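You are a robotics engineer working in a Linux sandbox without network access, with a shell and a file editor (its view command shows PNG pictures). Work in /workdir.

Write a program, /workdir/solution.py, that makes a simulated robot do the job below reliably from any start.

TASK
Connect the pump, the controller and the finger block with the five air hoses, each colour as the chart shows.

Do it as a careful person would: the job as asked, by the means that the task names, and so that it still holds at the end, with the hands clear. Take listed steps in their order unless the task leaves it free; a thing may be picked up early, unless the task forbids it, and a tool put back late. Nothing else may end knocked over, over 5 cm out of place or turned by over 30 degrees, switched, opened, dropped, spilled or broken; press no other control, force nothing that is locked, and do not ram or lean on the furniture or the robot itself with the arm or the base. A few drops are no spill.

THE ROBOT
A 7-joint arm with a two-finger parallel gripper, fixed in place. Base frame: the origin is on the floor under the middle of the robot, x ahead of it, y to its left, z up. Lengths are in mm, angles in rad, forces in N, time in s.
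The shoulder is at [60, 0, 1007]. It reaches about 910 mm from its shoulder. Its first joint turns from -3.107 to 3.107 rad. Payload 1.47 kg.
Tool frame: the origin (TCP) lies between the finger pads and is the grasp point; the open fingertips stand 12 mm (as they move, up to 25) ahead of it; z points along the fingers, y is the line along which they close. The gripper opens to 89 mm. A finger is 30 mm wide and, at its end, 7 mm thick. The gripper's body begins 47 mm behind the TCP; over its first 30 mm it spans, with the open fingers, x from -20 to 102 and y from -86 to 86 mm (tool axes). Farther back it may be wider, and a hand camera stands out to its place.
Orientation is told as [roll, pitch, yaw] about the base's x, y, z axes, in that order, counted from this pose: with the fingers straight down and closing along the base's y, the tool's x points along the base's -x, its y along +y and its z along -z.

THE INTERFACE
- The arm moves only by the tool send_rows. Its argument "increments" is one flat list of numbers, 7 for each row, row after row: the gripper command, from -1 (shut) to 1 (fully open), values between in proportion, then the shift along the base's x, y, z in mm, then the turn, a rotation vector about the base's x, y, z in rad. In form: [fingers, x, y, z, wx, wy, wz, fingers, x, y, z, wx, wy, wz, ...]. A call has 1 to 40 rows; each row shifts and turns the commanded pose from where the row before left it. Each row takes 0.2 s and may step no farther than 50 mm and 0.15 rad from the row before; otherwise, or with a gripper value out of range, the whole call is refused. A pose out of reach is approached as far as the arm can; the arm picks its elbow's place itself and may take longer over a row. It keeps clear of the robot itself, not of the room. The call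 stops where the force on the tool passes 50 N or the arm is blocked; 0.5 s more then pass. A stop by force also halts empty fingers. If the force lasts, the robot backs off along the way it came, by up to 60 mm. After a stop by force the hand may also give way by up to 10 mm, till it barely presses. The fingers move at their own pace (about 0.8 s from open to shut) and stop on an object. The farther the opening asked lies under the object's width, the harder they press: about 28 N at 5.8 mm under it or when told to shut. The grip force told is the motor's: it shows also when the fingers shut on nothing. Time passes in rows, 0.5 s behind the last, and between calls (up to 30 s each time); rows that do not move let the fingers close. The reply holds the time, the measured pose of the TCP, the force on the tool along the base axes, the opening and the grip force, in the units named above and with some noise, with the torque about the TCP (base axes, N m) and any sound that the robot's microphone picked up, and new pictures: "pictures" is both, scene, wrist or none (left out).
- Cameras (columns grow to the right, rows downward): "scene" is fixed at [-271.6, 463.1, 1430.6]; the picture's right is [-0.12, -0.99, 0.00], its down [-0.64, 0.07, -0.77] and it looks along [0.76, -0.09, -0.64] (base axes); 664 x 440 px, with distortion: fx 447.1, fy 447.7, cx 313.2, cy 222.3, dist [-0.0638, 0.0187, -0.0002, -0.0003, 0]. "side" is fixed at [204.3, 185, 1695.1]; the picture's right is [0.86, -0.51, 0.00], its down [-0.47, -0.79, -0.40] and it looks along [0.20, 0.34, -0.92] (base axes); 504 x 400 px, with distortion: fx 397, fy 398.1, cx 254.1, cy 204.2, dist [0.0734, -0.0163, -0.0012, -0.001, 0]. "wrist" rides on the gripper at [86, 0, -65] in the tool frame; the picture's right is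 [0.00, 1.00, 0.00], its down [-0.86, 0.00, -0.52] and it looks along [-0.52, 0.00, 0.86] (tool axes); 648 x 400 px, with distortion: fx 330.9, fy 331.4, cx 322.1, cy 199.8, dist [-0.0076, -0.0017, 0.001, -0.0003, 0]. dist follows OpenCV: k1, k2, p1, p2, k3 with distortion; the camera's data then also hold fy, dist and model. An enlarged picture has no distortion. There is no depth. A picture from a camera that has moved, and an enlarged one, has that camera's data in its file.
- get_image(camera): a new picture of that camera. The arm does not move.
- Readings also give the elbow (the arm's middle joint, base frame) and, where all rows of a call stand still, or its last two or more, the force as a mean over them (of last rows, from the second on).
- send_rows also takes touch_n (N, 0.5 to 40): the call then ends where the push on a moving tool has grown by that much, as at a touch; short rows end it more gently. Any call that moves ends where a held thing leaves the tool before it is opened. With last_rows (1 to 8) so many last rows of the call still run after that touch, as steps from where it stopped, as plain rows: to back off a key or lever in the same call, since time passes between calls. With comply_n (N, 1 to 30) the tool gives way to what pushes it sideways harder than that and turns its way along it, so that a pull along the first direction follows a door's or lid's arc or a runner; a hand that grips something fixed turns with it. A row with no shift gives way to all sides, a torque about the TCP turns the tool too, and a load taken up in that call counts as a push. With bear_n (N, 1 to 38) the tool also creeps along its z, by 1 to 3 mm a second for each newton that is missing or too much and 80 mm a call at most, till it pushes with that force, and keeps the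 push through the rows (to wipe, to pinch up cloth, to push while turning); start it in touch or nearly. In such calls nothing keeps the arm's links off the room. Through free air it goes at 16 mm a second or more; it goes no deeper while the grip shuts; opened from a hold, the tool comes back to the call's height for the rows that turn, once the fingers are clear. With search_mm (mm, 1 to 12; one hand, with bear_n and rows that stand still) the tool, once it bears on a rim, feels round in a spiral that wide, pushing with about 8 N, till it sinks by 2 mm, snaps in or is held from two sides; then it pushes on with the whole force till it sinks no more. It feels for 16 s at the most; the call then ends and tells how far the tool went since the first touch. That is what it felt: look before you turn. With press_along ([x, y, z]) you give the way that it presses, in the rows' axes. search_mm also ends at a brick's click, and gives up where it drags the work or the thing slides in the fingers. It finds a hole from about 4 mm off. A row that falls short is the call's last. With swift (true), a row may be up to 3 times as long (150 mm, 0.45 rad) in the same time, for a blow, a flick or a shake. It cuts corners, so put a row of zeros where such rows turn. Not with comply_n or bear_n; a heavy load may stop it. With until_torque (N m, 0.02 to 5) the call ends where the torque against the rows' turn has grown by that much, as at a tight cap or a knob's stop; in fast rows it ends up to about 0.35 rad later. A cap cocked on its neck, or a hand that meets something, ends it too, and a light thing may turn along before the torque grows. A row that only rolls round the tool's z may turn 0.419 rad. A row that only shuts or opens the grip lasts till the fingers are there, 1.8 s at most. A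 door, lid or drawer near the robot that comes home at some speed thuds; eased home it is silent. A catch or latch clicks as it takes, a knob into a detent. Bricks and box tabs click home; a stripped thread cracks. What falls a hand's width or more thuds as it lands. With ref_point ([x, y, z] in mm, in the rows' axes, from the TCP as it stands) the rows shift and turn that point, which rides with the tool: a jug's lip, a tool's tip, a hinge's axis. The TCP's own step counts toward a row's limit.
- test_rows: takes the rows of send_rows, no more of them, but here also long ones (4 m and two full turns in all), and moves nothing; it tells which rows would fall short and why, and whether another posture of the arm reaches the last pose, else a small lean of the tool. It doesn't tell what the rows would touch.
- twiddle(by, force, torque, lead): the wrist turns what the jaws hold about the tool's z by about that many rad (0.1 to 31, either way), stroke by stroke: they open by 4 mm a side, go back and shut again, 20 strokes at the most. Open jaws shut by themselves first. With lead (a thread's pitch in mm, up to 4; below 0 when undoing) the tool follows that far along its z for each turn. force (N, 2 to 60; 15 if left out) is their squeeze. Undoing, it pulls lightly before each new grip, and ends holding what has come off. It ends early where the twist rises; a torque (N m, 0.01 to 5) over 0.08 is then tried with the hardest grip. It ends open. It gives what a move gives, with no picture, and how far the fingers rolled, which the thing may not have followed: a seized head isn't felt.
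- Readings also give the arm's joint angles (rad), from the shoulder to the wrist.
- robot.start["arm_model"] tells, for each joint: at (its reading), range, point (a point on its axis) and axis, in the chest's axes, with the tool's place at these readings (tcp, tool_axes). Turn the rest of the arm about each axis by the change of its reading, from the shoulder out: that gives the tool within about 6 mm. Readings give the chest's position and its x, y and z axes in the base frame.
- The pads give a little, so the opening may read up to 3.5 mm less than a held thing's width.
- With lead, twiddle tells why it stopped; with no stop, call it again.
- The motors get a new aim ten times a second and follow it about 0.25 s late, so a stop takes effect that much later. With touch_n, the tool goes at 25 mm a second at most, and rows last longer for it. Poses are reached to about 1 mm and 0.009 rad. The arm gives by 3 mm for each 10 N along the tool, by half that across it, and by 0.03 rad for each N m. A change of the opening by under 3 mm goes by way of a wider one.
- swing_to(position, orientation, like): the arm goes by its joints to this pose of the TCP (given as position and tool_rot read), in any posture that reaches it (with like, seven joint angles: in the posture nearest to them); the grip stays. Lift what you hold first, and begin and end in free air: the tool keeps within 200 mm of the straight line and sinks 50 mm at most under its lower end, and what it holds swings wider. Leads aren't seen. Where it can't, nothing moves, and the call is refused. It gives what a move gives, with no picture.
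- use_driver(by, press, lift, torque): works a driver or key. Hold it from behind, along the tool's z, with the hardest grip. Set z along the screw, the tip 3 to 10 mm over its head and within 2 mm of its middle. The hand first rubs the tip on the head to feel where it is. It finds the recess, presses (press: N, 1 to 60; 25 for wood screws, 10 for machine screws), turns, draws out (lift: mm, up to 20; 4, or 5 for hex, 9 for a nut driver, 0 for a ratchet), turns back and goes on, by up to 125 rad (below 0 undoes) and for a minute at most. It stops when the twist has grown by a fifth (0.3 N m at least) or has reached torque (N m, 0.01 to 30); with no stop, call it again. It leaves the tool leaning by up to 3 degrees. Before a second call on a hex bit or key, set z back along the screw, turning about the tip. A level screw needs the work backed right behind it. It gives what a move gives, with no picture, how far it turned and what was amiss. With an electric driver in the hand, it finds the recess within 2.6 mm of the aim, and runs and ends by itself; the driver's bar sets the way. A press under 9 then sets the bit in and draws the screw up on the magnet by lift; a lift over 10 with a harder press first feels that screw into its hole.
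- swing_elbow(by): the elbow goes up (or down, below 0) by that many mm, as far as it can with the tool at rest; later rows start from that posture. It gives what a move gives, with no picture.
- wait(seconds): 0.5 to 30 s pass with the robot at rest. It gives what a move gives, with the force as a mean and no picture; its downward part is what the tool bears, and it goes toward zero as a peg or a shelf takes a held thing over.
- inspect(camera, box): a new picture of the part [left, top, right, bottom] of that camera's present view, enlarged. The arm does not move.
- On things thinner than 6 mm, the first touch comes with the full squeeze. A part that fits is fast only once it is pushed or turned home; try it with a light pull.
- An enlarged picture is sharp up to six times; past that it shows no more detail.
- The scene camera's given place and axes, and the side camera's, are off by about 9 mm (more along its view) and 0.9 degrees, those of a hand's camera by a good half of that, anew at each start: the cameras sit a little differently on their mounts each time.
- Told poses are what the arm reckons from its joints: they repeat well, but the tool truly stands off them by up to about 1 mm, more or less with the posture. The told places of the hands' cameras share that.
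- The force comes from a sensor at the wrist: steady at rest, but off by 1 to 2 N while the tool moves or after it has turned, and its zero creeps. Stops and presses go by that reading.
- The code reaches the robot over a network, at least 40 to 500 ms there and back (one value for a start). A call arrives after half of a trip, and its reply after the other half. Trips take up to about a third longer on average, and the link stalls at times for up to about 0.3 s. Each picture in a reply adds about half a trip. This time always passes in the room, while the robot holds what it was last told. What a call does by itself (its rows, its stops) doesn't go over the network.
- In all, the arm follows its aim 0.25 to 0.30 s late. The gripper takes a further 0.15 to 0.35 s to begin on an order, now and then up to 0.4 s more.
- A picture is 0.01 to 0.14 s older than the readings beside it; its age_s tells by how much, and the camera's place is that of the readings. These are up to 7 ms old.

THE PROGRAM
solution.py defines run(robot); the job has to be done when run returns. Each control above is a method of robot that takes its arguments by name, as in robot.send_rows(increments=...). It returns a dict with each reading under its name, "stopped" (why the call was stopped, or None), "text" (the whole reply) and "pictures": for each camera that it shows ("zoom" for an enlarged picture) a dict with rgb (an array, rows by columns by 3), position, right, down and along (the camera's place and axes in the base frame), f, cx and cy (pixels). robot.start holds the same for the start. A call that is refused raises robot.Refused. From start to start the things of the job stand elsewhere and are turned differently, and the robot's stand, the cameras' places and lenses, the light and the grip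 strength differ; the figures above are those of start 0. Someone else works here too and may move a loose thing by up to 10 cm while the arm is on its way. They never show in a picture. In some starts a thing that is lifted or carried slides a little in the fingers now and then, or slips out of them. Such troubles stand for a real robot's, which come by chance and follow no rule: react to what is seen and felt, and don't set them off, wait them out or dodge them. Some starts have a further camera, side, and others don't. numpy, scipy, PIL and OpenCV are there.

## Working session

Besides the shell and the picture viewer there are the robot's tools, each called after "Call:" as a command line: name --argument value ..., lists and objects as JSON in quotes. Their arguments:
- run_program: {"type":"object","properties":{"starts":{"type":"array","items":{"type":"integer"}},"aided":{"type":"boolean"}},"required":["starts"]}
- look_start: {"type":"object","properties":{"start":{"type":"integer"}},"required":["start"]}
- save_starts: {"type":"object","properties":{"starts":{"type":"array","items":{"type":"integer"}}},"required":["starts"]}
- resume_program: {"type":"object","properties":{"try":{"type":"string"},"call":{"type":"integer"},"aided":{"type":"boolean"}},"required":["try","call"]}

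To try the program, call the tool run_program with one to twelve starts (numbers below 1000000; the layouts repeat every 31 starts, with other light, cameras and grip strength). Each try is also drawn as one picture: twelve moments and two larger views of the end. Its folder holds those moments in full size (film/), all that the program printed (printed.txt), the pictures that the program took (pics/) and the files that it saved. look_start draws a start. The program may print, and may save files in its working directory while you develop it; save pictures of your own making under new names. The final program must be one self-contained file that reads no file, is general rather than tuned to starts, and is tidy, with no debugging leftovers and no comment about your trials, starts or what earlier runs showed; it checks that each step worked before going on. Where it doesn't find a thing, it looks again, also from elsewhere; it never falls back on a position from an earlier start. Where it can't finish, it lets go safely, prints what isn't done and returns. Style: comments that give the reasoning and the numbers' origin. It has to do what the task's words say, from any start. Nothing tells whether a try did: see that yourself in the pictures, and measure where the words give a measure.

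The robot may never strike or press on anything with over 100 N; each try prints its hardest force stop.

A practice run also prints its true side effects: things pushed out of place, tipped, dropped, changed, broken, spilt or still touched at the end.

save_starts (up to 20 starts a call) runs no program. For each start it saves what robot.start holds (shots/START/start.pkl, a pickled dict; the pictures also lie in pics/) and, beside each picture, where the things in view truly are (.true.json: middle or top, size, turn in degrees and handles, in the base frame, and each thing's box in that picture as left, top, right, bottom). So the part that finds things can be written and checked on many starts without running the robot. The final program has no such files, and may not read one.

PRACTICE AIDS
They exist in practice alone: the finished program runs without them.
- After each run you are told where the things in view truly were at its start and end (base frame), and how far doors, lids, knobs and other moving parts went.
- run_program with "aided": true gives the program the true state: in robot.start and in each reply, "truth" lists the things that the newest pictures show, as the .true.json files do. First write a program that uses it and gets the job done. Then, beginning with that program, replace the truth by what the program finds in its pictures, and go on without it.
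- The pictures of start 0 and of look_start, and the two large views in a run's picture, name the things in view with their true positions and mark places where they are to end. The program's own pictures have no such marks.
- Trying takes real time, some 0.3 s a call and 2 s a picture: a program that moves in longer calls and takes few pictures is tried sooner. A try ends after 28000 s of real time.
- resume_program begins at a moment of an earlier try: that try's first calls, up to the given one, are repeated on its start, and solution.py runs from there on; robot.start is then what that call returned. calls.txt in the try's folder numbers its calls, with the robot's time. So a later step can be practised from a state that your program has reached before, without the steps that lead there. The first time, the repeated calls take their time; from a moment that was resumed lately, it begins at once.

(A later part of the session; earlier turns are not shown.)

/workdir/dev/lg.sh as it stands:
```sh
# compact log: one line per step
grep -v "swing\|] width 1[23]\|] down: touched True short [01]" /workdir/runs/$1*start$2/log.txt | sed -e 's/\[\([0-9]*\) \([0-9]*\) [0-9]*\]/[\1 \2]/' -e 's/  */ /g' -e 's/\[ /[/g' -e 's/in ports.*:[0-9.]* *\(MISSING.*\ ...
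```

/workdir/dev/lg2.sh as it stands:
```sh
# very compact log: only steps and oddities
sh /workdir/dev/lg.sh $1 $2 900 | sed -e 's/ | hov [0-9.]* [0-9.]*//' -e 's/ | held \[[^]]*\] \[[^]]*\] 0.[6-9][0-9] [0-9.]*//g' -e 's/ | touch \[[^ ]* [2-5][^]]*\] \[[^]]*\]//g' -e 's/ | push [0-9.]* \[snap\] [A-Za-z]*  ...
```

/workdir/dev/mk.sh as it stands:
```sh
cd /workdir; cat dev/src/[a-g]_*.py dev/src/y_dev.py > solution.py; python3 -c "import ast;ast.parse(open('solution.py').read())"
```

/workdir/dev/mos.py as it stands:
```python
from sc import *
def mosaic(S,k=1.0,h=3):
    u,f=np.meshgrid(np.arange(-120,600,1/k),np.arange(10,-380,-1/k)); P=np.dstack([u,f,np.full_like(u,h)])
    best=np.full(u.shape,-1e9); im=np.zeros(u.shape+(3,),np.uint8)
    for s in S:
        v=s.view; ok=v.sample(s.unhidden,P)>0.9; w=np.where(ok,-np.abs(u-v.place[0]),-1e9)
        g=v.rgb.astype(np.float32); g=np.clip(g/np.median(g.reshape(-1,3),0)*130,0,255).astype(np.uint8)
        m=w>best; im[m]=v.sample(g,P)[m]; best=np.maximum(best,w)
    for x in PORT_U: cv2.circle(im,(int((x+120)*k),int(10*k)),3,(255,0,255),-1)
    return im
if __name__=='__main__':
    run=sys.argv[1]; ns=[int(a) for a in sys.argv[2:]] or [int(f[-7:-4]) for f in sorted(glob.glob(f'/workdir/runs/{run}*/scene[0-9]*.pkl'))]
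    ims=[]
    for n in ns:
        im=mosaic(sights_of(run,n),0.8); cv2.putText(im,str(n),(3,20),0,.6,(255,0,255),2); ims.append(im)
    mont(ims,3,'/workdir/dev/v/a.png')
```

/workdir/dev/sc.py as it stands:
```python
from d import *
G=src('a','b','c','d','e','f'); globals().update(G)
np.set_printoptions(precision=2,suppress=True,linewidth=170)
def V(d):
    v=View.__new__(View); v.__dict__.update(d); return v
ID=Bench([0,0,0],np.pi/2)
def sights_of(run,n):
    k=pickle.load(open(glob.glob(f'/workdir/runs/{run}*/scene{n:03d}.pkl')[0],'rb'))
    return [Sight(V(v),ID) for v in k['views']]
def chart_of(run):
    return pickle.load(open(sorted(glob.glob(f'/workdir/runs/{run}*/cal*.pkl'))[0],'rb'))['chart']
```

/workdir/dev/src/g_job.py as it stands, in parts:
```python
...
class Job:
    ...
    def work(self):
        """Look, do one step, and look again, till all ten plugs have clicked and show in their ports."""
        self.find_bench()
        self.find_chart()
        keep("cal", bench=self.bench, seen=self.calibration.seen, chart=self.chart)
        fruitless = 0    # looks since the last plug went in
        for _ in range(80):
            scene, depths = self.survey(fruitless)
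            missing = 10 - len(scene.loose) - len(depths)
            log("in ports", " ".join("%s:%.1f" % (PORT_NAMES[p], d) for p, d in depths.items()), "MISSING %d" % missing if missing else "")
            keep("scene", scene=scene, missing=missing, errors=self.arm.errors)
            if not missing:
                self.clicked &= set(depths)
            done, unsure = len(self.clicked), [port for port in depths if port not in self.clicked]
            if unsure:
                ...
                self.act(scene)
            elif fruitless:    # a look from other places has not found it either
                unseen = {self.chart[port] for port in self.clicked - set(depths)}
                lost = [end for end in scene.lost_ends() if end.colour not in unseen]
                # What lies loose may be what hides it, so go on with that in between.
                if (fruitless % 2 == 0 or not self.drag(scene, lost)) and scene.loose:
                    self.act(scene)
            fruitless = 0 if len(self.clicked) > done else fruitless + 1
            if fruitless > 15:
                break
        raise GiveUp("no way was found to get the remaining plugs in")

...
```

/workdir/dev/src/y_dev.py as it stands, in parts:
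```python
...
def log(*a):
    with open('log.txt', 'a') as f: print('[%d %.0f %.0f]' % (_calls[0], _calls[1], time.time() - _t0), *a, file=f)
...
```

Call:
resume_program --try "019_start101" --call 260

```text
start 101: the program ran to its end; ended at 756 s after 60 calls; force stops 0; side effects: none; picture: runs/022_start101/film.png
truly, at the start (base frame, mm): red air hose middle [260.0, 277.0, 746.0]; red hose plug middle [298.0, 404.0, 748.0], turned 169.0 degrees; red hose plug middle [334.0, 389.0, 746.0], turned 142.0 degrees; yellow air hose middle [151.0, 421.0, 743.0]; yellow hose plug middle [244.0, 523.0, 746.0], turned -52.0 degrees; yellow hose plug middle [272.0, 486.0, 746.0], turned -52.0 degrees; blue air hose middle [543.0, 88.0, 743.0]; blue hose plug middle [604.0, 212.0, 746.0], turned -36.0 degrees; blue hose plug middle [641.0, 185.0, 746.0], turned -36.0 degrees; green air hose middle [351.0, 259.0, 744.0]; green hose plug middle [444.0, 373.0, 746.0], turned -46.0 degrees; green hose plug middle [462.0, 322.0, 746.0], turned -42.0 degrees; white air hose middle [342.0, 190.0, 743.0]; white hose plug middle [402.0, 315.0, 746.0], turned -37.0 degrees; white hose plug middle [442.0, 284.0, 746.0], turned -37.0 degrees; hose chart middle [693.0, 494.0, 956.0], turned -39.0 degrees
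truly, at the end (base frame, mm): red air hose middle [277.0, 419.0, 770.0]; red hose plug middle [312.0, 555.0, 785.0], turned 136.0 degrees; red hose plug middle [410.0, 457.0, 785.0], turned 135.0 degrees; yellow air hose middle [298.0, 383.0, 762.0]; yellow hose plug middle [343.0, 524.0, 785.0], turned -45.0 degrees; yellow hose plug middle [440.0, 427.0, 785.0], turned -45.0 degrees; blue air hose middle [469.0, 222.0, 765.0]; blue hose plug middle [475.0, 392.0, 785.0], turned -45.0 degrees; blue hose plug middle [628.0, 239.0, 785.0], turned -46.0 degrees; green air hose middle [489.0, 208.0, 765.0]; green hose plug middle [505.0, 362.0, 785.0], turned -45.0 degrees; green hose plug middle [657.0, 210.0, 785.0], turned -47.0 degrees; white air hose middle [519.0, 191.0, 764.0]; white hose plug middle [535.0, 332.0, 785.0], turned -44.0 degrees; white hose plug middle [598.0, 269.0, 785.0], turned -45.0 degrees; hose chart middle [693.0, 494.0, 956.0], turned -39.0 degrees
All ten plugs are in their ports.
```

```bash
cd /workdir && cut -c1-200 runs/022_start101/log.txt | grep -v "gap [^3]"; sed -n '/yellow 37 -> V/,$p' runs/019_start96/log.txt | grep -n "==\|down\|blocked" | head -30 | cut -c1-150; cd dev; python3 mos.py 019_start96 187 229 280
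```

```text
[5 683 13] in ports AIR:13.0 VAC:9.5 P:11.0 V:11.0 1:11.5 2:12.0 3:11.0 A:11.0 B:12.5 C:13.0 
[19 698 36] gap 3 [-0.1  0.2  0.1] 0.83 0.66 [-1.    0.99  0.  ]
[25 704 45] == press 3 0.9869099330267324
[28 712 52] down: touched False short -0.3 bite 6.6 [-0.7  0.  -0.3]
[29 713 54] width 12.8
[38 731 76] in ports AIR:13.0 VAC:9.5 P:12.0 V:10.5 1:12.0 2:13.0 3:12.0 A:11.5 B:13.0 C:13.0 
[52 746 99] gap 3 [-0.1 -0.  -0. ] 0.83 0.70 [-0.42 -0.3   0.  ]
[60 756 111] end
1:[187 468 647] == yellow 37 -> V
3:[190 480 660] down: touched True short 4.8 bite 5.5 [ 0.6 -0.9  4.8]
8:[199 501 684] == yellow 37 -> V
10:[202 513 698] down: touched True short 3.9 bite 3.1 [-0.2  0.7  3.9]
13:[209 526 717] == yellow 66 -> V
15:[212 541 728] down: touched True short 0.4 bite 5.5 [1.2 0.8 0.4]
23:[229 572 780] == drag yellow by [ 47. -45.   0.] at [ 18. -75.   6.] cost 1.56
24:[232 584 798] down: touched True short 7.4 bite 5.0 [0.4 1.6 7.4]
29:[241 605 823] == drag yellow by [ 46. -46.   0.] at [ 24. -88.   2.] cost 1.15
30:[244 616 838] down: touched True short 6.9 bite 1.5 [0.  0.6 6.9]
33:[251 629 857] == drag yellow by [ 36. -35.   0.] at [  40. -119.    2.] cost 0.93
34:[254 640 870] down: touched True short 4.7 bite 1.5 [-0.5 -0.7  4.7]
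37:[262 655 892] == drag yellow by [ 48. -44.   0.] at [ 17. -70.   2.] cost 1.42
38:[265 668 908] down: touched True short 0.7 bite 1.5 [-1.6 -2.2  0.7]
44:[280 698 961] == drag yellow by [ 35. -36.   0.] at [  39. -106.    2.] cost 0.87
45:[283 710 976] down: touched True short 0.5 bite 1.5 [-0.1  0.3  0.5]
49:[296 735 1024] == drag yellow by [ 44. -47.   0.] at [ 36. -70.   2.] cost 0.51
50:[299 747 1040] down: touched True short 0.7 bite 1.5 [0.1 1.  0.7]
54:[312 772 1090] == yellow 39 -> VAC
56:[315 785 1100] down: touched True short 0.2 bite 5.9 [0.5 0.1 0.2]
```

View /workdir/dev/v/a.png

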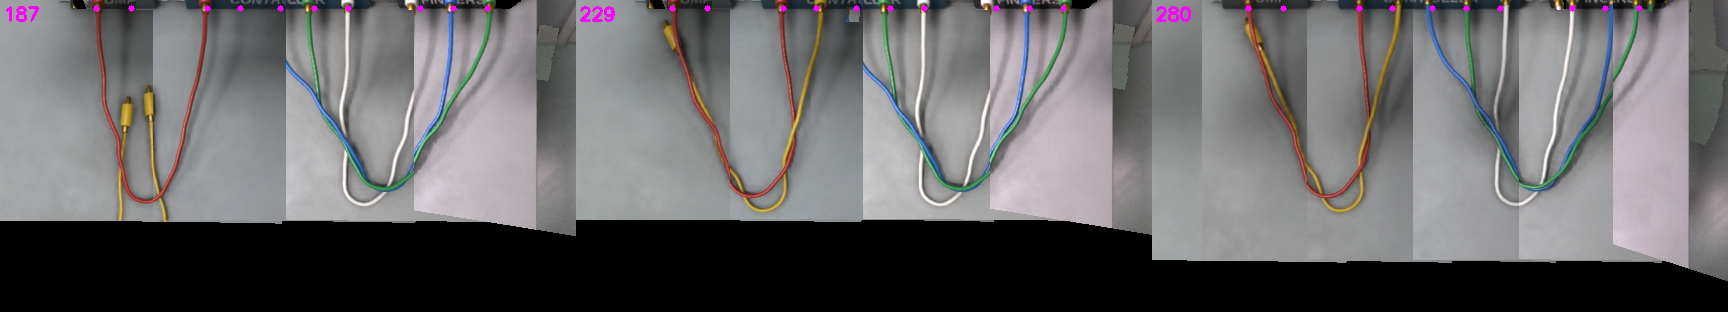

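```bash
cd /workdir && sed -i 's/for _ in range(80):/for _ in range(120):/; s/if fruitless > 15:/if fruitless > 24:/' dev/src/g_job.py && sh dev/mk.sh && echo 3000 > dev/cap.txt && cat > dev/lg3.sh <<'E'
# oddities only
for d in /workdir/runs/$1_*; do s=${d##*start}; echo "--- $s"; sh /workdir/dev/lg2.sh $1 $s | sed -e 's/ | gap [A-Z0-9]* \[[^]]*\] [0-9.]* [0-9.]* \[[^]]*\]//g' | grep -v -e '-> [A-Z0-9]* OK$' -e '^$' -e '-> [A-Z0-9]* OK | end$' | grep -v "${2:-°}" | cut -c1-200; grep " gap " $d/log.txt | tail -10 | python3 -c "
import sys,re
g=[float(re.findall(r'\[([^]]*)\]',l)[-1].split()[1]) for l in sys.stdin]
print('gaps',min(g,default=9),max(g,default=9))"; done
E
```

```text
(no output)
```

Call:
run_program --starts '[105,106,107,108,109,110,111,112]'

```text
start 105: the program ran to its end; ended at 1710 s after 703 calls; force stops 0; side effects: none; picture: runs/023_start105/film.png
truly, at the start (base frame, mm): red air hose middle [235.0, 383.0, 743.0]; red hose plug middle [332.0, 479.0, 746.0], turned -55.0 degrees; red hose plug middle [358.0, 442.0, 746.0], turned -55.0 degrees; yellow air hose middle [120.0, 455.0, 743.0]; yellow hose plug middle [245.0, 513.0, 746.0], turned -75.0 degrees; yellow hose plug middle [257.0, 468.0, 746.0], turned -75.0 degrees; blue air hose middle [408.0, 174.0, 744.0]; blue hose plug middle [540.0, 210.0, 746.0], turned -85.0 degrees; blue hose plug middle [544.0, 179.0, 747.0], turned -79.0 degrees; green air hose middle [308.0, 304.0, 743.0]; green hose plug middle [383.0, 419.0, 746.0], turned -43.0 degrees; green hose plug middle [417.0, 387.0, 746.0], turned -43.0 degrees; white air hose middle [393.0, 162.0, 747.0]; white hose plug middle [381.0, 301.0, 746.0], turned 1.0 degrees; white hose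 plug middle [439.0, 290.0, 747.0], turned -7.0 degrees; hose chart middle [630.0, 589.0, 956.0], turned -43.0 degrees
truly, at the end (base frame, mm): red air hose middle [232.0, 450.0, 763.0]; red hose plug middle [277.0, 591.0, 784.0], turned -45.0 degrees; red hose plug middle [374.0, 492.0, 785.0], turned -45.0 degrees; yellow air hose middle [362.0, 455.0, 783.0]; yellow hose plug middle [308.0, 559.0, 785.0], turned -43.0 degrees; yellow hose plug middle [404.0, 463.0, 784.0], turned -46.0 degrees; blue air hose middle [442.0, 259.0, 770.0]; blue hose plug middle [440.0, 427.0, 785.0], turned -48.0 degrees; blue hose plug middle [593.0, 275.0, 785.0], turned -45.0 degrees; green air hose middle [455.0, 234.0, 772.0]; green hose plug middle [470.0, 397.0, 785.0], turned -45.0 degrees; green hose plug middle [622.0, 245.0, 785.0], turned -46.0 degrees; white air hose middle [423.0, 270.0, 762.0]; white hose plug middle [499.0, 368.0, 785.0], turned -44.0 degrees; white hose plug middle [563.0, 304.0, 785.0], turned -46.0 degrees; hose chart middle [630.0, 589.0, 956.0], turned -43.0 degrees
Not done: no way was found to get the remaining plugs in. Not connected:

start 106: the program ran to its end; ended at 611 s after 247 calls; force stops 0; side effects: none; picture: runs/023_start106/film.png
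truly, at the start (base frame, mm): red air hose middle [221.0, 364.0, 743.0]; red hose plug middle [295.0, 479.0, 746.0], turned -42.0 degrees; red hose plug middle [329.0, 448.0, 746.0], turned -42.0 degrees; yellow air hose middle [152.0, 402.0, 743.0]; yellow hose plug middle [212.0, 526.0, 746.0], turned -36.0 degrees; yellow hose plug middle [250.0, 499.0, 746.0], turned -36.0 degrees; blue air hose middle [392.0, 137.0, 743.0]; blue hose plug middle [498.0, 226.0, 746.0], turned -60.0 degrees; blue hose plug middle [521.0, 186.0, 746.0], turned -60.0 degrees; green air hose middle [325.0, 324.0, 743.0]; green hose plug middle [415.0, 433.0, 746.0], turned -50.0 degrees; green hose plug middle [438.0, 392.0, 746.0], turned -41.0 degrees; white air hose middle [313.0, 239.0, 744.0]; white hose plug middle [369.0, 363.0, 746.0], turned -34.0 degrees; white hose plug middle [412.0, 337.0, 746.0], turned -36.0 degrees; finger core middle [-25.0, 618.0, 767.0], turned -45.0 degrees
truly, at the end (base frame, mm): red air hose middle [244.0, 440.0, 763.0]; red hose plug middle [277.0, 591.0, 785.0], turned -45.0 degrees; red hose plug middle [375.0, 492.0, 785.0], turned -45.0 degrees; yellow air hose middle [254.0, 429.0, 763.0]; yellow hose plug middle [308.0, 559.0, 784.0], turned -45.0 degrees; yellow hose plug middle [405.0, 463.0, 785.0], turned -45.0 degrees; blue air hose middle [438.0, 255.0, 764.0]; blue hose plug middle [440.0, 427.0, 784.0], turned -45.0 degrees; blue hose plug middle [593.0, 274.0, 785.0], turned -45.0 degrees; green air hose middle [450.0, 241.0, 766.0]; green hose plug middle [470.0, 398.0, 785.0], turned -45.0 degrees; green hose plug middle [622.0, 245.0, 785.0], turned -46.0 degrees; white air hose middle [435.0, 245.0, 761.0]; white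 hose plug middle [499.0, 368.0, 784.0], turned -45.0 degrees; white hose plug middle [563.0, 304.0, 784.0], turned -45.0 degrees; vent riser middle [55.0, 692.0, 775.0], turned -45.0 degrees
All ten plugs are in their ports.

start 107: the program ran to its end; ended at 569 s after 259 calls; force stops 0; side effects: none; picture: runs/023_start107/film.png
truly, at the start (base frame, mm): red air hose middle [265.0, 402.0, 743.0]; red hose plug middle [346.0, 513.0, 746.0], turned -46.0 degrees; red hose plug middle [378.0, 480.0, 746.0], turned -46.0 degrees; yellow air hose middle [156.0, 538.0, 743.0]; yellow hose plug middle [275.0, 606.0, 746.0], turned -70.0 degrees; yellow hose plug middle [291.0, 563.0, 746.0], turned -70.0 degrees; blue air hose middle [467.0, 201.0, 743.0]; blue hose plug middle [581.0, 278.0, 746.0], turned -66.0 degrees; blue hose plug middle [600.0, 236.0, 746.0], turned -66.0 degrees; green air hose middle [368.0, 310.0, 745.0]; green hose plug middle [403.0, 442.0, 746.0], turned -20.0 degrees; green hose plug middle [436.0, 429.0, 746.0], turned -22.0 degrees; white air hose middle [371.0, 277.0, 745.0]; white hose plug middle [488.0, 351.0, 747.0], turned -70.0 degrees; white hose plug middle [513.0, 279.0, 746.0], turned -78.0 degrees; finger core middle [10.0, 653.0, 767.0], turned -45.0 degrees
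truly, at the end (base frame, mm): red air hose middle [280.0, 475.0, 763.0]; red hose plug middle [312.0, 626.0, 785.0], turned -45.0 degrees; red hose plug middle [410.0, 528.0, 785.0], turned -45.0 degrees; yellow air hose middle [290.0, 464.0, 764.0]; yellow hose plug middle [343.0, 595.0, 785.0], turned -45.0 degrees; yellow hose plug middle [440.0, 498.0, 785.0], turned -45.0 degrees; blue air hose middle [472.0, 291.0, 766.0]; blue hose plug middle [475.0, 463.0, 785.0], turned -45.0 degrees; blue hose plug middle [628.0, 310.0, 785.0], turned -45.0 degrees; green air hose middle [485.0, 277.0, 767.0]; green hose plug middle [505.0, 433.0, 785.0], turned -45.0 degrees; green hose plug middle [658.0, 280.0, 785.0], turned -45.0 degrees; white air hose middle [473.0, 278.0, 761.0]; white hose plug middle [535.0, 403.0, 785.0], turned -45.0 degrees; white hose plug middle [598.0, 339.0, 785.0], turned -45.0 degrees; vent riser middle [91.0, 727.0, 775.0], turned -45.0 degrees
All ten plugs are in their ports.

start 108: the program ran to its end; ended at 609 s after 276 calls; force stops 0; side effects: none; picture: runs/023_start108/film.png
truly, at the start (base frame, mm): red air hose middle [229.0, 411.0, 743.0]; red hose plug middle [280.0, 539.0, 746.0], turned -31.0 degrees; red hose plug middle [319.0, 515.0, 746.0], turned -31.0 degrees; yellow air hose middle [90.0, 538.0, 743.0]; yellow hose plug middle [195.0, 627.0, 746.0], turned -60.0 degrees; yellow hose plug middle [219.0, 587.0, 746.0], turned -60.0 degrees; blue air hose middle [411.0, 196.0, 743.0]; blue hose plug middle [507.0, 295.0, 746.0], turned -54.0 degrees; blue hose plug middle [534.0, 258.0, 746.0], turned -54.0 degrees; green air hose middle [301.0, 324.0, 743.0]; green hose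 plug middle [375.0, 439.0, 746.0], turned -42.0 degrees; green hose plug middle [409.0, 408.0, 746.0], turned -42.0 degrees; white air hose middle [290.0, 223.0, 743.0]; white hose plug middle [368.0, 337.0, 746.0], turned -44.0 degrees; white hose plug middle [401.0, 305.0, 746.0], turned -44.0 degrees; finger core middle [-61.0, 653.0, 767.0], turned -45.0 degrees
truly, at the end (base frame, mm): red air hose middle [205.0, 478.0, 764.0]; red hose plug middle [241.0, 626.0, 785.0], turned -45.0 degrees; red hose plug middle [340.0, 528.0, 785.0], turned -45.0 degrees; yellow air hose middle [219.0, 464.0, 764.0]; yellow hose plug middle [272.0, 595.0, 785.0], turned -45.0 degrees; yellow hose plug middle [369.0, 498.0, 785.0], turned -45.0 degrees; blue air hose middle [403.0, 290.0, 764.0]; blue hose plug middle [405.0, 462.0, 784.0], turned -44.0 degrees; blue hose plug middle [557.0, 310.0, 785.0], turned -45.0 degrees; green air hose middle [415.0, 276.0, 766.0]; green hose plug middle [434.0, 433.0, 785.0], turned -45.0 degrees; green hose plug middle [587.0, 280.0, 785.0], turned -45.0 degrees; white air hose middle [399.0, 280.0, 762.0]; white hose plug middle [464.0, 403.0, 785.0], turned -45.0 degrees; white hose plug middle [528.0, 340.0, 785.0], turned -45.0 degrees; vent riser middle [20.0, 727.0, 775.0], turned -45.0 degrees
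All ten plugs are in their ports.

start 109: the program ran to its end; ended at 1088 s after 436 calls; force stops 0; side effects: none; picture: runs/023_start109/film.png
truly, at the start (base frame, mm): red air hose middle [193.0, 350.0, 743.0]; red hose plug middle [256.0, 472.0, 746.0], turned -37.0 degrees; red hose plug middle [293.0, 444.0, 746.0], turned -37.0 degrees; yellow air hose middle [131.0, 469.0, 743.0]; yellow hose plug middle [187.0, 594.0, 746.0], turned -34.0 degrees; yellow hose plug middle [225.0, 568.0, 746.0], turned -34.0 degrees; blue air hose middle [358.0, 152.0, 743.0]; blue hose plug middle [432.0, 268.0, 746.0], turned -42.0 degrees; blue hose plug middle [466.0, 237.0, 746.0], turned -42.0 degrees; green air hose middle [298.0, 351.0, 744.0]; green hose plug middle [339.0, 487.0, 746.0], turned -25.0 degrees; green hose plug middle [375.0, 459.0, 746.0], turned -23.0 degrees; white air hose middle [288.0, 267.0, 744.0]; white hose plug middle [395.0, 350.0, 746.0], turned -60.0 degrees; white hose plug middle [416.0, 317.0, 746.0], turned -62.0 degrees; finger core middle [-61.0, 653.0, 767.0], turned -45.0 degrees
truly, at the end (base frame, mm): red air hose middle [209.0, 474.0, 762.0]; red hose plug middle [241.0, 626.0, 785.0], turned -44.0 degrees; red hose plug middle [340.0, 528.0, 784.0], turned -45.0 degrees; yellow air hose middle [220.0, 463.0, 763.0]; yellow hose plug middle [273.0, 595.0, 785.0], turned -44.0 degrees; yellow hose plug middle [369.0, 498.0, 785.0], turned -45.0 degrees; blue air hose middle [396.0, 296.0, 761.0]; blue hose plug middle [405.0, 462.0, 785.0], turned -43.0 degrees; blue hose plug middle [557.0, 310.0, 785.0], turned -45.0 degrees; green air hose middle [429.0, 266.0, 766.0]; green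 hose plug middle [434.0, 432.0, 785.0], turned -44.0 degrees; green hose plug middle [587.0, 280.0, 785.0], turned -46.0 degrees; white air hose middle [417.0, 266.0, 763.0]; white hose plug middle [464.0, 403.0, 785.0], turned -45.0 degrees; white hose plug middle [528.0, 339.0, 784.0], turned -45.0 degrees; hose chart middle [628.0, 609.0, 956.0], turned -43.0 degrees
All ten plugs are in their ports.

start 110: the program crashed; ended at 744 s after 274 calls; force stops 0; side effects: none; picture: runs/023_start110/film.png
truly, at the start (base frame, mm): red air hose middle [182.0, 466.0, 743.0]; red hose plug middle [301.0, 537.0, 746.0], turned -64.0 degrees; red hose plug middle [314.0, 497.0, 746.0], turned -70.0 degrees; yellow air hose middle [126.0, 420.0, 747.0]; yellow hose plug middle [148.0, 549.0, 746.0], turned -178.0 degrees; yellow hose plug middle [126.0, 560.0, 747.0], turned 173.0 degrees; blue air hose middle [403.0, 190.0, 743.0]; blue hose plug middle [488.0, 299.0, 746.0], turned -48.0 degrees; blue hose plug middle [519.0, 265.0, 746.0], turned -48.0 degrees; green air hose middle [200.0, 375.0, 745.0]; green hose plug middle [328.0, 424.0, 746.0], turned -78.0 degrees; green hose plug middle [338.0, 385.0, 746.0], turned -77.0 degrees; white air hose middle [348.0, 291.0, 743.0]; white hose plug middle [430.0, 402.0, 746.0], turned -46.0 degrees; white hose plug middle [462.0, 368.0, 746.0], turned -46.0 degrees; finger core middle [-61.0, 653.0, 767.0], turned -45.0 degrees
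truly, at the end (base frame, mm): red air hose middle [198.0, 484.0, 763.0]; red hose plug middle [241.0, 626.0, 784.0], turned -45.0 degrees; red hose plug middle [339.0, 528.0, 785.0], turned -45.0 degrees; yellow air hose middle [122.0, 545.0, 753.0]; yellow hose plug middle [272.0, 595.0, 784.0], turned 135.0 degrees; yellow hose plug middle [90.0, 712.0, 747.0], turned 177.0 degrees; blue air hose middle [401.0, 291.0, 767.0]; blue hose plug middle [405.0, 462.0, 785.0], turned -44.0 degrees; blue hose plug middle [557.0, 310.0, 785.0], turned -45.0 degrees; green air hose middle [414.0, 277.0, 768.0]; green hose plug middle [434.0, 433.0, 785.0], turned -45.0 degrees; green hose plug middle [587.0, 280.0, 785.0], turned -46.0 degrees; white air hose middle [409.0, 279.0, 762.0]; white hose plug middle [527.0, 340.0, 785.0], turned -45.0 degrees; white hose plug middle [464.0, 403.0, 784.0], turned -45.0 degrees; vent riser middle [20.0, 727.0, 775.0], turned -45.0 degrees
Traceback (most recent call last):
  File "solution.py", line 1601, in run
    try: _run(_Robot(robot))
         ~~~~^^^^^^^^^^^^^^^
  File "solution.py", line 1545, in run
    job.work()
    ~~~~~~~~^^
  File "solution.py", line 1529, in work
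    self.act(scene)
    ~~~~~~~~^^^^^^^
  File "solution.py", line 1491, in act
    plug, port = plan_order(scene, self.chart, self.clicked,
                 ~~~~~~~~~~^^^^^^^^^^^^^^^^^^^^^^^^^^^^^^^^^
  File "solution.py", line 967, in plan_order
    return loose[i], port
           ~~~~~^^^
TypeError: list indices must be integers or slices, not NoneType

start 111: the program ran to its end; ended at 790 s after 303 calls; force stops 0; side effects: none; picture: runs/023_start111/film.png
truly, at the start (base frame, mm): red air hose middle [243.0, 344.0, 743.0]; red hose plug middle [310.0, 461.0, 746.0], turned -38.0 degrees; red hose plug middle [324.0, 452.0, 746.0], turned -28.0 degrees; yellow air hose middle [209.0, 412.0, 743.0]; yellow hose plug middle [271.0, 535.0, 746.0], turned -36.0 degrees; yellow hose plug middle [308.0, 507.0, 746.0], turned -36.0 degrees; blue air hose middle [453.0, 183.0, 743.0]; blue hose plug middle [554.0, 281.0, 746.0], turned -76.0 degrees; blue hose plug middle [565.0, 236.0, 746.0], turned -76.0 degrees; green air hose middle [282.0, 312.0, 745.0]; green hose plug middle [396.0, 402.0, 746.0], turned -58.0 degrees; green hose plug middle [404.0, 352.0, 746.0], turned -54.0 degrees; white air hose middle [382.0, 190.0, 743.0]; white hose plug middle [451.0, 309.0, 746.0], turned -40.0 degrees; white hose plug middle [487.0, 279.0, 746.0], turned -40.0 degrees; vent riser middle [55.0, 692.0, 775.0], turned -45.0 degrees
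truly, at the end (base frame, mm): red air hose middle [243.0, 440.0, 765.0]; red hose plug middle [277.0, 590.0, 785.0], turned -44.0 degrees; red hose plug middle [375.0, 492.0, 785.0], turned -45.0 degrees; yellow air hose middle [256.0, 427.0, 764.0]; yellow hose plug middle [308.0, 559.0, 785.0], turned -45.0 degrees; yellow hose plug middle [405.0, 463.0, 785.0], turned -45.0 degrees; blue air hose middle [443.0, 251.0, 770.0]; blue hose plug middle [440.0, 427.0, 785.0], turned -44.0 degrees; blue hose plug middle [593.0, 275.0, 785.0], turned -45.0 degrees; green air hose middle [454.0, 237.0, 768.0]; green hose plug middle [470.0, 397.0, 785.0], turned -45.0 degrees; green hose plug middle [622.0, 245.0, 785.0], turned -45.0 degrees; white air hose middle [434.0, 246.0, 763.0]; white hose plug middle [499.0, 368.0, 785.0], turned -45.0 degrees; white hose plug middle [563.0, 304.0, 785.0], turned -45.0 degrees; hose chart middle [600.0, 595.0, 956.0], turned -43.0 degrees
All ten plugs are in their ports.

start 112: the program ran to its end; ended at 580 s after 251 calls; force stops 0; side effects: none; picture: runs/023_start112/film.png
truly, at the start (base frame, mm): red air hose middle [238.0, 408.0, 743.0]; red hose plug middle [363.0, 466.0, 746.0], turned -74.0 degrees; red hose plug middle [375.0, 422.0, 746.0], turned -74.0 degrees; yellow air hose middle [183.0, 491.0, 743.0]; yellow hose plug middle [290.0, 577.0, 746.0], turned -61.0 degrees; yellow hose plug middle [313.0, 536.0, 746.0], turned -61.0 degrees; blue air hose middle [494.0, 146.0, 743.0]; blue hose plug middle [599.0, 236.0, 746.0], turned -59.0 degrees; blue hose plug middle [622.0, 197.0, 746.0], turned -59.0 degrees; green air hose middle [366.0, 322.0, 743.0]; green hose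 plug middle [481.0, 398.0, 746.0], turned -66.0 degrees; green hose plug middle [500.0, 356.0, 746.0], turned -66.0 degrees; white air hose middle [424.0, 207.0, 743.0]; white hose plug middle [526.0, 299.0, 746.0], turned -57.0 degrees; white hose plug middle [551.0, 260.0, 746.0], turned -57.0 degrees; vent riser middle [126.0, 692.0, 775.0], turned -45.0 degrees
truly, at the end (base frame, mm): red air hose middle [315.0, 440.0, 763.0]; red hose plug middle [347.0, 591.0, 785.0], turned -45.0 degrees; red hose plug middle [446.0, 492.0, 785.0], turned -45.0 degrees; yellow air hose middle [325.0, 429.0, 763.0]; yellow hose plug middle [379.0, 559.0, 785.0], turned -44.0 degrees; yellow hose plug middle [475.0, 463.0, 785.0], turned -45.0 degrees; blue air hose middle [506.0, 256.0, 767.0]; blue hose plug middle [511.0, 427.0, 785.0], turned -44.0 degrees; blue hose plug middle [663.0, 274.0, 785.0], turned -45.0 degrees; green air hose middle [523.0, 241.0, 766.0]; green hose plug middle [540.0, 397.0, 784.0], turned -45.0 degrees; green hose plug middle [693.0, 245.0, 785.0], turned -46.0 degrees; white air hose middle [500.0, 252.0, 761.0]; white hose plug middle [570.0, 368.0, 785.0], turned -45.0 degrees; white hose plug middle [634.0, 304.0, 784.0], turned -45.0 degrees; hose chart middle [685.0, 552.0, 956.0], turned -53.0 degrees
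All ten plugs are in their ports.
```

```bash
cd /workdir; sh dev/lg3.sh 023
```

```text
--- 105
[35 88] == white 260 -> 3 | STOP stopped in row 8: the held thing left the tool | TEXT row 8 (row 8: joint 1, 7 at its end (1 is at the shoulder); short by 1.0 mm and 0.052 rad)
[52 132] == white 248 -> 3 | TEXT row 10 (row 10: joint 1, 7 at its end (1 is at the shoulder); short by 1.0 mm and 0.14 rad) | TEXT out of reach, approached as far as the arm can: row 2 (row 2: joint
[87 222] == park blue 457 -> [370. -93. 6.] -0.0
[122 318] == green 240 -> C | touch [0.7 0.6 -0.6] [-0.3 -0.7 -0.1] OK
[167 423] == blue 379 -> 1 | short 7.9 bite 6.3 [2.3 -0.9 7.9]
[177 449] == blue 379 -> 1 | short 8.8 bite 6.7 [1.7 -1.3 8.8]
[187 478] == blue 376 -> 1 | short 7.1 bite 7.0 [3.1 -2.1 7.1]
[197 505] == blue 378 -> 1
[207 531] == blue 381 -> 1 | short 9.9 bite 7.0 [-0.7 0.1 9.9]
[217 560] == blue 383 -> 1 | blocked on the way down [394.8 -60.6 54.1]
[226 585] == blue 382 -> 1 | short 8.0 bite 7.0 [0.1 1.6 8. ]
[236 614] == blue 382 -> 1 | width 0.0
[248 646] == drag blue by [-28. -12. 0.] at [410. -77. 32.] cost 0.34 | width 6.1
[260 675] == blue 385 -> 1 | width 0.0
[272 704] == drag blue by [-36. -18. 0.] at [412. -79. 25.] cost 0.44 | width 5.5
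[287 741] == blue 376 -> 1 | short -1.8 bite 7.0 [-1. -0.3 -1.8] | width 11.6 | held [4.94 0.23 1.32] [-0. -0.393 0.014] 0.35 0.92 | slid 0.1830075356587819 7.52630388846514
[323 831] == park yellow 72 -> [80. -113. 6.] -0.0 | STOP stopped in row 8: the held thing left the tool
[340 877] == park yellow 71 -> [80. -112. 6.] -0.0
[375 962] == drag red by [-76. -26. 0.] at [100. -144. 2.] cost 0.65 | short 2.5 bite 1.5 [-2.2 -0. 2.5]
[386 989] == drag red by [-65. 2. 0.] at [95. -160. 2.] cost 0.65 | short 2.0 bite 1.5 [-2.9 0.2 2. ]
[396 1014] == drag red by [-65. 2. 0.] at [92. -178. 2.] cost 0.71 | width 4.1
[412 1053] == drag red by [-147. 30. 0.] at [71. -111. 6.] cost 0.66 | width 4.3
[448 1144] == red 1 -> AIR OK | ports MISSING 1 | ports MISSING 1
[475 1201] == drag red by [-27. -14. 0.] at [83. -128. 2.] cost 0.72 | width 8.1 | ports MISSING 1 | ports MISSING 1
[494 1244] == drag red by [-35. -36. 0.] at [75. -136. 2.] cost 0.72 | width 4.3
[510 1280] == red 96 -> P OK | ports MISSING 1 | ports MISSING 1 | ports MISSING 2 | ports MISSING 1 | ports MISSING 1 | ports MISSING 1 | ports MISSING 1 | ports MISSING 1 | ports MISSING 2 | ports M
[694 1692] == press A 1.356403351538135 | end
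gaps -0.69 1.36
--- 106
[14 35] == park blue 414 -> [365. -113. 6.] -0.0
[90 250] == green 255 -> C | touch [1. 1.9 -0.4] [-0.3 -0.1 0.1] OK
[205 538] == red 84 -> AIR OK | gap 2 [-0.2 0.1 0.1] 0.85 0.56 [
gaps -0.53 0.37
--- 107
[32 72] == drag blue by [-55. 34. 0.] at [413. -127. 2.] cost 0.40 | width 4.4
[48 110] == park blue 384 -> [365. -45. 6.] -0.0
[219 515] == red 90 -> AIR OK | gap 2 [-0.1 0.2 0.1] 0.93 0.6
gaps -0.84 -0.27
--- 108
[14 31] == park blue 422 -> [365. -58. 6.] -0.0
[49 122] == white 290 -> 3 | STOP stopped in row 9: the held thing left the tool
[64 162] == white 278 -> 3 | short 1.6 bite 7.0 [0.4 0.3 1.6] OK
[218 517] == red 131 -> P | STOP stopped in row 7: the held thing left the tool
[234 553] == red 134 -> P OK | gap 2 [-0.3 -0. -0. ] 0.89 0.60 [-
gaps -0.71 0.04
--- 109
[32 85] == drag white by [-10. -49. 0.] at [328. -145. 6.] cost 0.26 | width 4.4
[92 243] == drag white by [3. -30. 0.] at [313. -226. 2.] cost 0.45 | width 4.1
[111 292] == white 331 -> A | TEXT row 5 (row 5: the arm would meet the robots body; short by 29.0 mm and 0.052 rad) | no hover
[137 366] == drag white by [18. -24. 0.] at [312. -219. 2.] cost 0.42 | width 4.1
[156 415] == park red 119 -> [100. -110. 6.] 0.0
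[211 566] == park red 62 -> [85. -45. 6.] 0.0
[267 705] == white 344 -> A | short 5.1 bite 5.9 [2.2 0.9 5.1]
[279 732] == white 350 -> A | short 5.3 bite 6.0 [-0.4 1.1 5.3]
[291 763] == white 353 -> A | short 5.1 bite 6.0 [-1.1 -0.2 5.1]
[303 793] == white 327 -> 3 | short 5.9 bite 7.0 [-0.4 0.6 5.9]
[315 823] == white 357 -> A OK | ports MISSING 1 | ports MISSING 1
[341 884] == drag white by [69. 72. 0.] at [410. -242. 10.] cost 1.64 | width 4.1
[357 930] == white 311 -> 3 | short 1.2 bite 7.0 [-1.2 0.5 1.2] | held [0.34 1.17 -0.04] [-0. -0.051 0.013] 0.48 0.74 | touch [-0.2 1. -1.2] [-0.4 -1.8 -0.8] | held [1.37 0.06 -0.86] [-0. -0.009 0.003
[387 1004] == white 310 -> 3 | push 8.5 [] True OK | g
gaps -0.67 0.04
--- 110
[14 36] == drag yellow by [-11. -28. 0.] at [-6. -177. 6.] cost 0.37 | width 4.3
[49 134] == park white 291 -> [310. -61. 6.] 0.0
[122 343] == yellow -13 -> VAC | TEXT row 9 (row 9: the arm would meet the robots body; short by 0.0 mm and 0.14 rad) | TEXT out of reach, approached as far as the arm can: row 2 (row 2: the arm would
[197 543] == yellow -177 -> V | short 4.4 bite 5.5 [-1.3 -0.4 4.4]
[209 580] == yellow -176 -> V | short 4.9 bite 6.3 [0.1 0.7 4.9]
[258 706] == yellow -174 -> V | TEXT row 8 (row 8: joint 7 at its end (1 is at the shoulder); short by 0.0 mm and 0.07 rad) | TEXT out of reach, approached as far as the arm can: row 2 (row 2: joint 7
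gaps 9 9
--- 111
[14 38] == drag red by [24. -32. 0.] at [143. -115. 2.] cost 0.54 | width 4.3
[30 81] == park green 260 -> [350. -140. 6.] -0.0
[47 133] == green 218 -> 2 | STOP stopped in row 7: the held thing left the tool
[118 338] == drag yellow by [-4. -30. 0.] at [88. -45. 2.] cost 0.19 | width 4.3
[210 585] == green 367 -> C | STOP stopped in row 9: the held thing left the tool
[262 716] == white 398 -> A OK | gap 1 [-0.2 0.1 0.1
gaps -0.84 -0.17
--- 112
[92 230] == park green 273 -> [365. -45. 6.] -0.0
[164 416] == green 370 -> C | touch [0. 0.1 -0.1] [0. -0.4 -0.3] OK
[209 514] == white 402 -> A OK | gap 1 [-0.1 0.2 0.1] 0
gaps -0.77 0.01
```

```bash
cd /workdir && sh dev/lg2.sh 023 110 all | cut -c1-330; cd dev;  python3 mos.py 023_start110 14 122 140 197 258 274
```

```text
[14 36] r143,-52,-25°:0.11 r105,-32,-18°:0.10 g203,-94,-33°:0.10 g239,-114,-32°:0.10 b451,-71,-3°:0.10 b406,-68,-3°:0.10 w292,-37,-2°:0.11 w337,-38,0°:0.10 y-12,-132,47°:inf y-34,-140,38°:inf
[14 36] == drag yellow by [-11. -28. 0.] at [-6. -177. 6.] cost 0.37 | width 4.3
[30 78] r143,-51,-25°:0.10 r105,-32,-18°:0.11 g239,-114,-33°:0.10 g204,-93,-33°:0.11 b452,-70,-3°:0.10 b406,-68,-3°:0.13 w292,-37,-1°:0.13 w337,-38,0°:0.10 y-48,-168,39°:0.10 y-13,-133,47°:0.11
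[30 78] == green 239 -> C OK
[49 134] r143,-51,-25°:0.10 r105,-32,-18°:0.11 g209,-87,54°:0.10 b406,-68,-3°:0.13 b452,-71,-3°:0.10 w336,-35,5°:0.11 w291,-36,2°:0.11 y-13,-133,47°:0.10 y-47,-168,39°:0.10
[49 134] == park white 291 -> [310. -61. 6.] 0.0
[64 180] r143,-52,-25°:0.10 r105,-32,-19°:0.10 g228,-104,53°:0.11 b406,-68,-3°:0.10 b452,-71,-3°:0.10 w337,-49,5°:0.35 w310,-61,0°:0.26 y-12,-133,47°:0.10 y-47,-168,39°:0.15
[64 180] == green 228 -> 2 OK
[84 238] r143,-51,-25°:0.10 r105,-32,-19°:0.10 b452,-70,-3°:0.11 b406,-68,-3°:0.10 w337,-48,6°:0.32 w309,-61,1°:0.35 y-12,-133,47°:0.10 y-47,-168,39°:0.13
[84 238] == blue 452 -> B OK
[103 290] r143,-51,-24°:0.10 r105,-32,-18°:0.10 b396,-25,-1°:0.11 w337,-48,5°:0.37 w310,-61,0°:0.33 y-12,-133,47°:0.10 y-47,-168,38°:0.10
[103 290] == blue 396 -> 1 OK
[122 343] r143,-51,-24°:0.10 r105,-32,-18°:0.11 w336,-50,6°:0.28 w309,-61,1°:0.31 y-13,-133,47°:0.10 y-47,-168,39°:0.10
[122 343] == yellow -13 -> VAC | TEXT row 9 (row 9: the arm would meet the robots body; short by 0.0 mm and 0.14 rad) | TEXT out of reach, approached as far as the arm can: row 2 (row 2: the arm would meet the robots body; short by 0.0 mm and 0.07 rad) | TEXT 
[138 390] r143,-51,-24°:0.10 r105,-32,-18°:0.10 w337,-50,5°:0.33 w310,-61,0°:0.26 y-57,-157,27°:0.11 y-6,-130,21°:0.14
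[138 390] == yellow -6 -> VAC OK
[159 447] r143,-51,-23°:0.11 r106,-31,-21°:0.10 w337,-50,6°:0.33 w309,-61,0°:0.33 y-81,-133,30°:0.10
[159 447] == red 106 -> AIR OK
[179 497] r145,-45,-24°:0.11 w336,-50,6°:0.38 w309,-61,0°:0.21 y-177,-65,43°:0.10
[179 497] == red 145 -> P OK
[197 543] w337,-50,6°:0.36 w309,-61,0°:0.26 y-177,-65,46°:0.11
[197 543] == yellow -177 -> V | short 4.4 bite 5.5 [-1.3 -0.4 4.4]
[209 580] w337,-50,6°:0.33 w309,-60,1°:0.38 y-176,-66,47°:0.46
[209 580] == yellow -176 -> V | short 4.9 bite 6.3 [0.1 0.7 4.9]
[219 610] w337,-50,6°:0.37 w310,-61,0°:0.29 y-176,-65,46°:0.57
[219 610] == white 310 -> A OK
[239 657] w339,-27,27°:0.11 y-177,-65,47°:0.55
[239 657] == white 339 -> 3 OK
[258 706] y-174,-66,45°:0.51
[258 706] == yellow -174 -> V | TEXT row 8 (row 8: joint 7 at its end (1 is at the shoulder); short by 0.0 mm and 0.07 rad) | TEXT out of reach, approached as far as the arm can: row 2 (row 2: joint 7 at its end (1 is at the shoulder); short by 0.0 mm and 0.10Traceback (most recent call last):
  File "/workdir/dev/mos.py", line 15, in <module>
    im=mosaic(sights_of(run,n),0.8); cv2.putText(im,str(n),(3,20),0,.6,(255,0,255),2); ims.append(im)
              ~~~~~~~~~^^^^^^^
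  File "/workdir/dev/sc.py", line 8, in sights_of
    k=pickle.load(open(glob.glob(f'/workdir/runs/{run}*/scene{n:03d}.pkl')[0],'rb'))
                       ~~~~~~~~~~~~~~~~~~~~~~~~~~~~~~~~~~~~~~~~~~~~~~~~~~~^^^
IndexError: list index out of range
```

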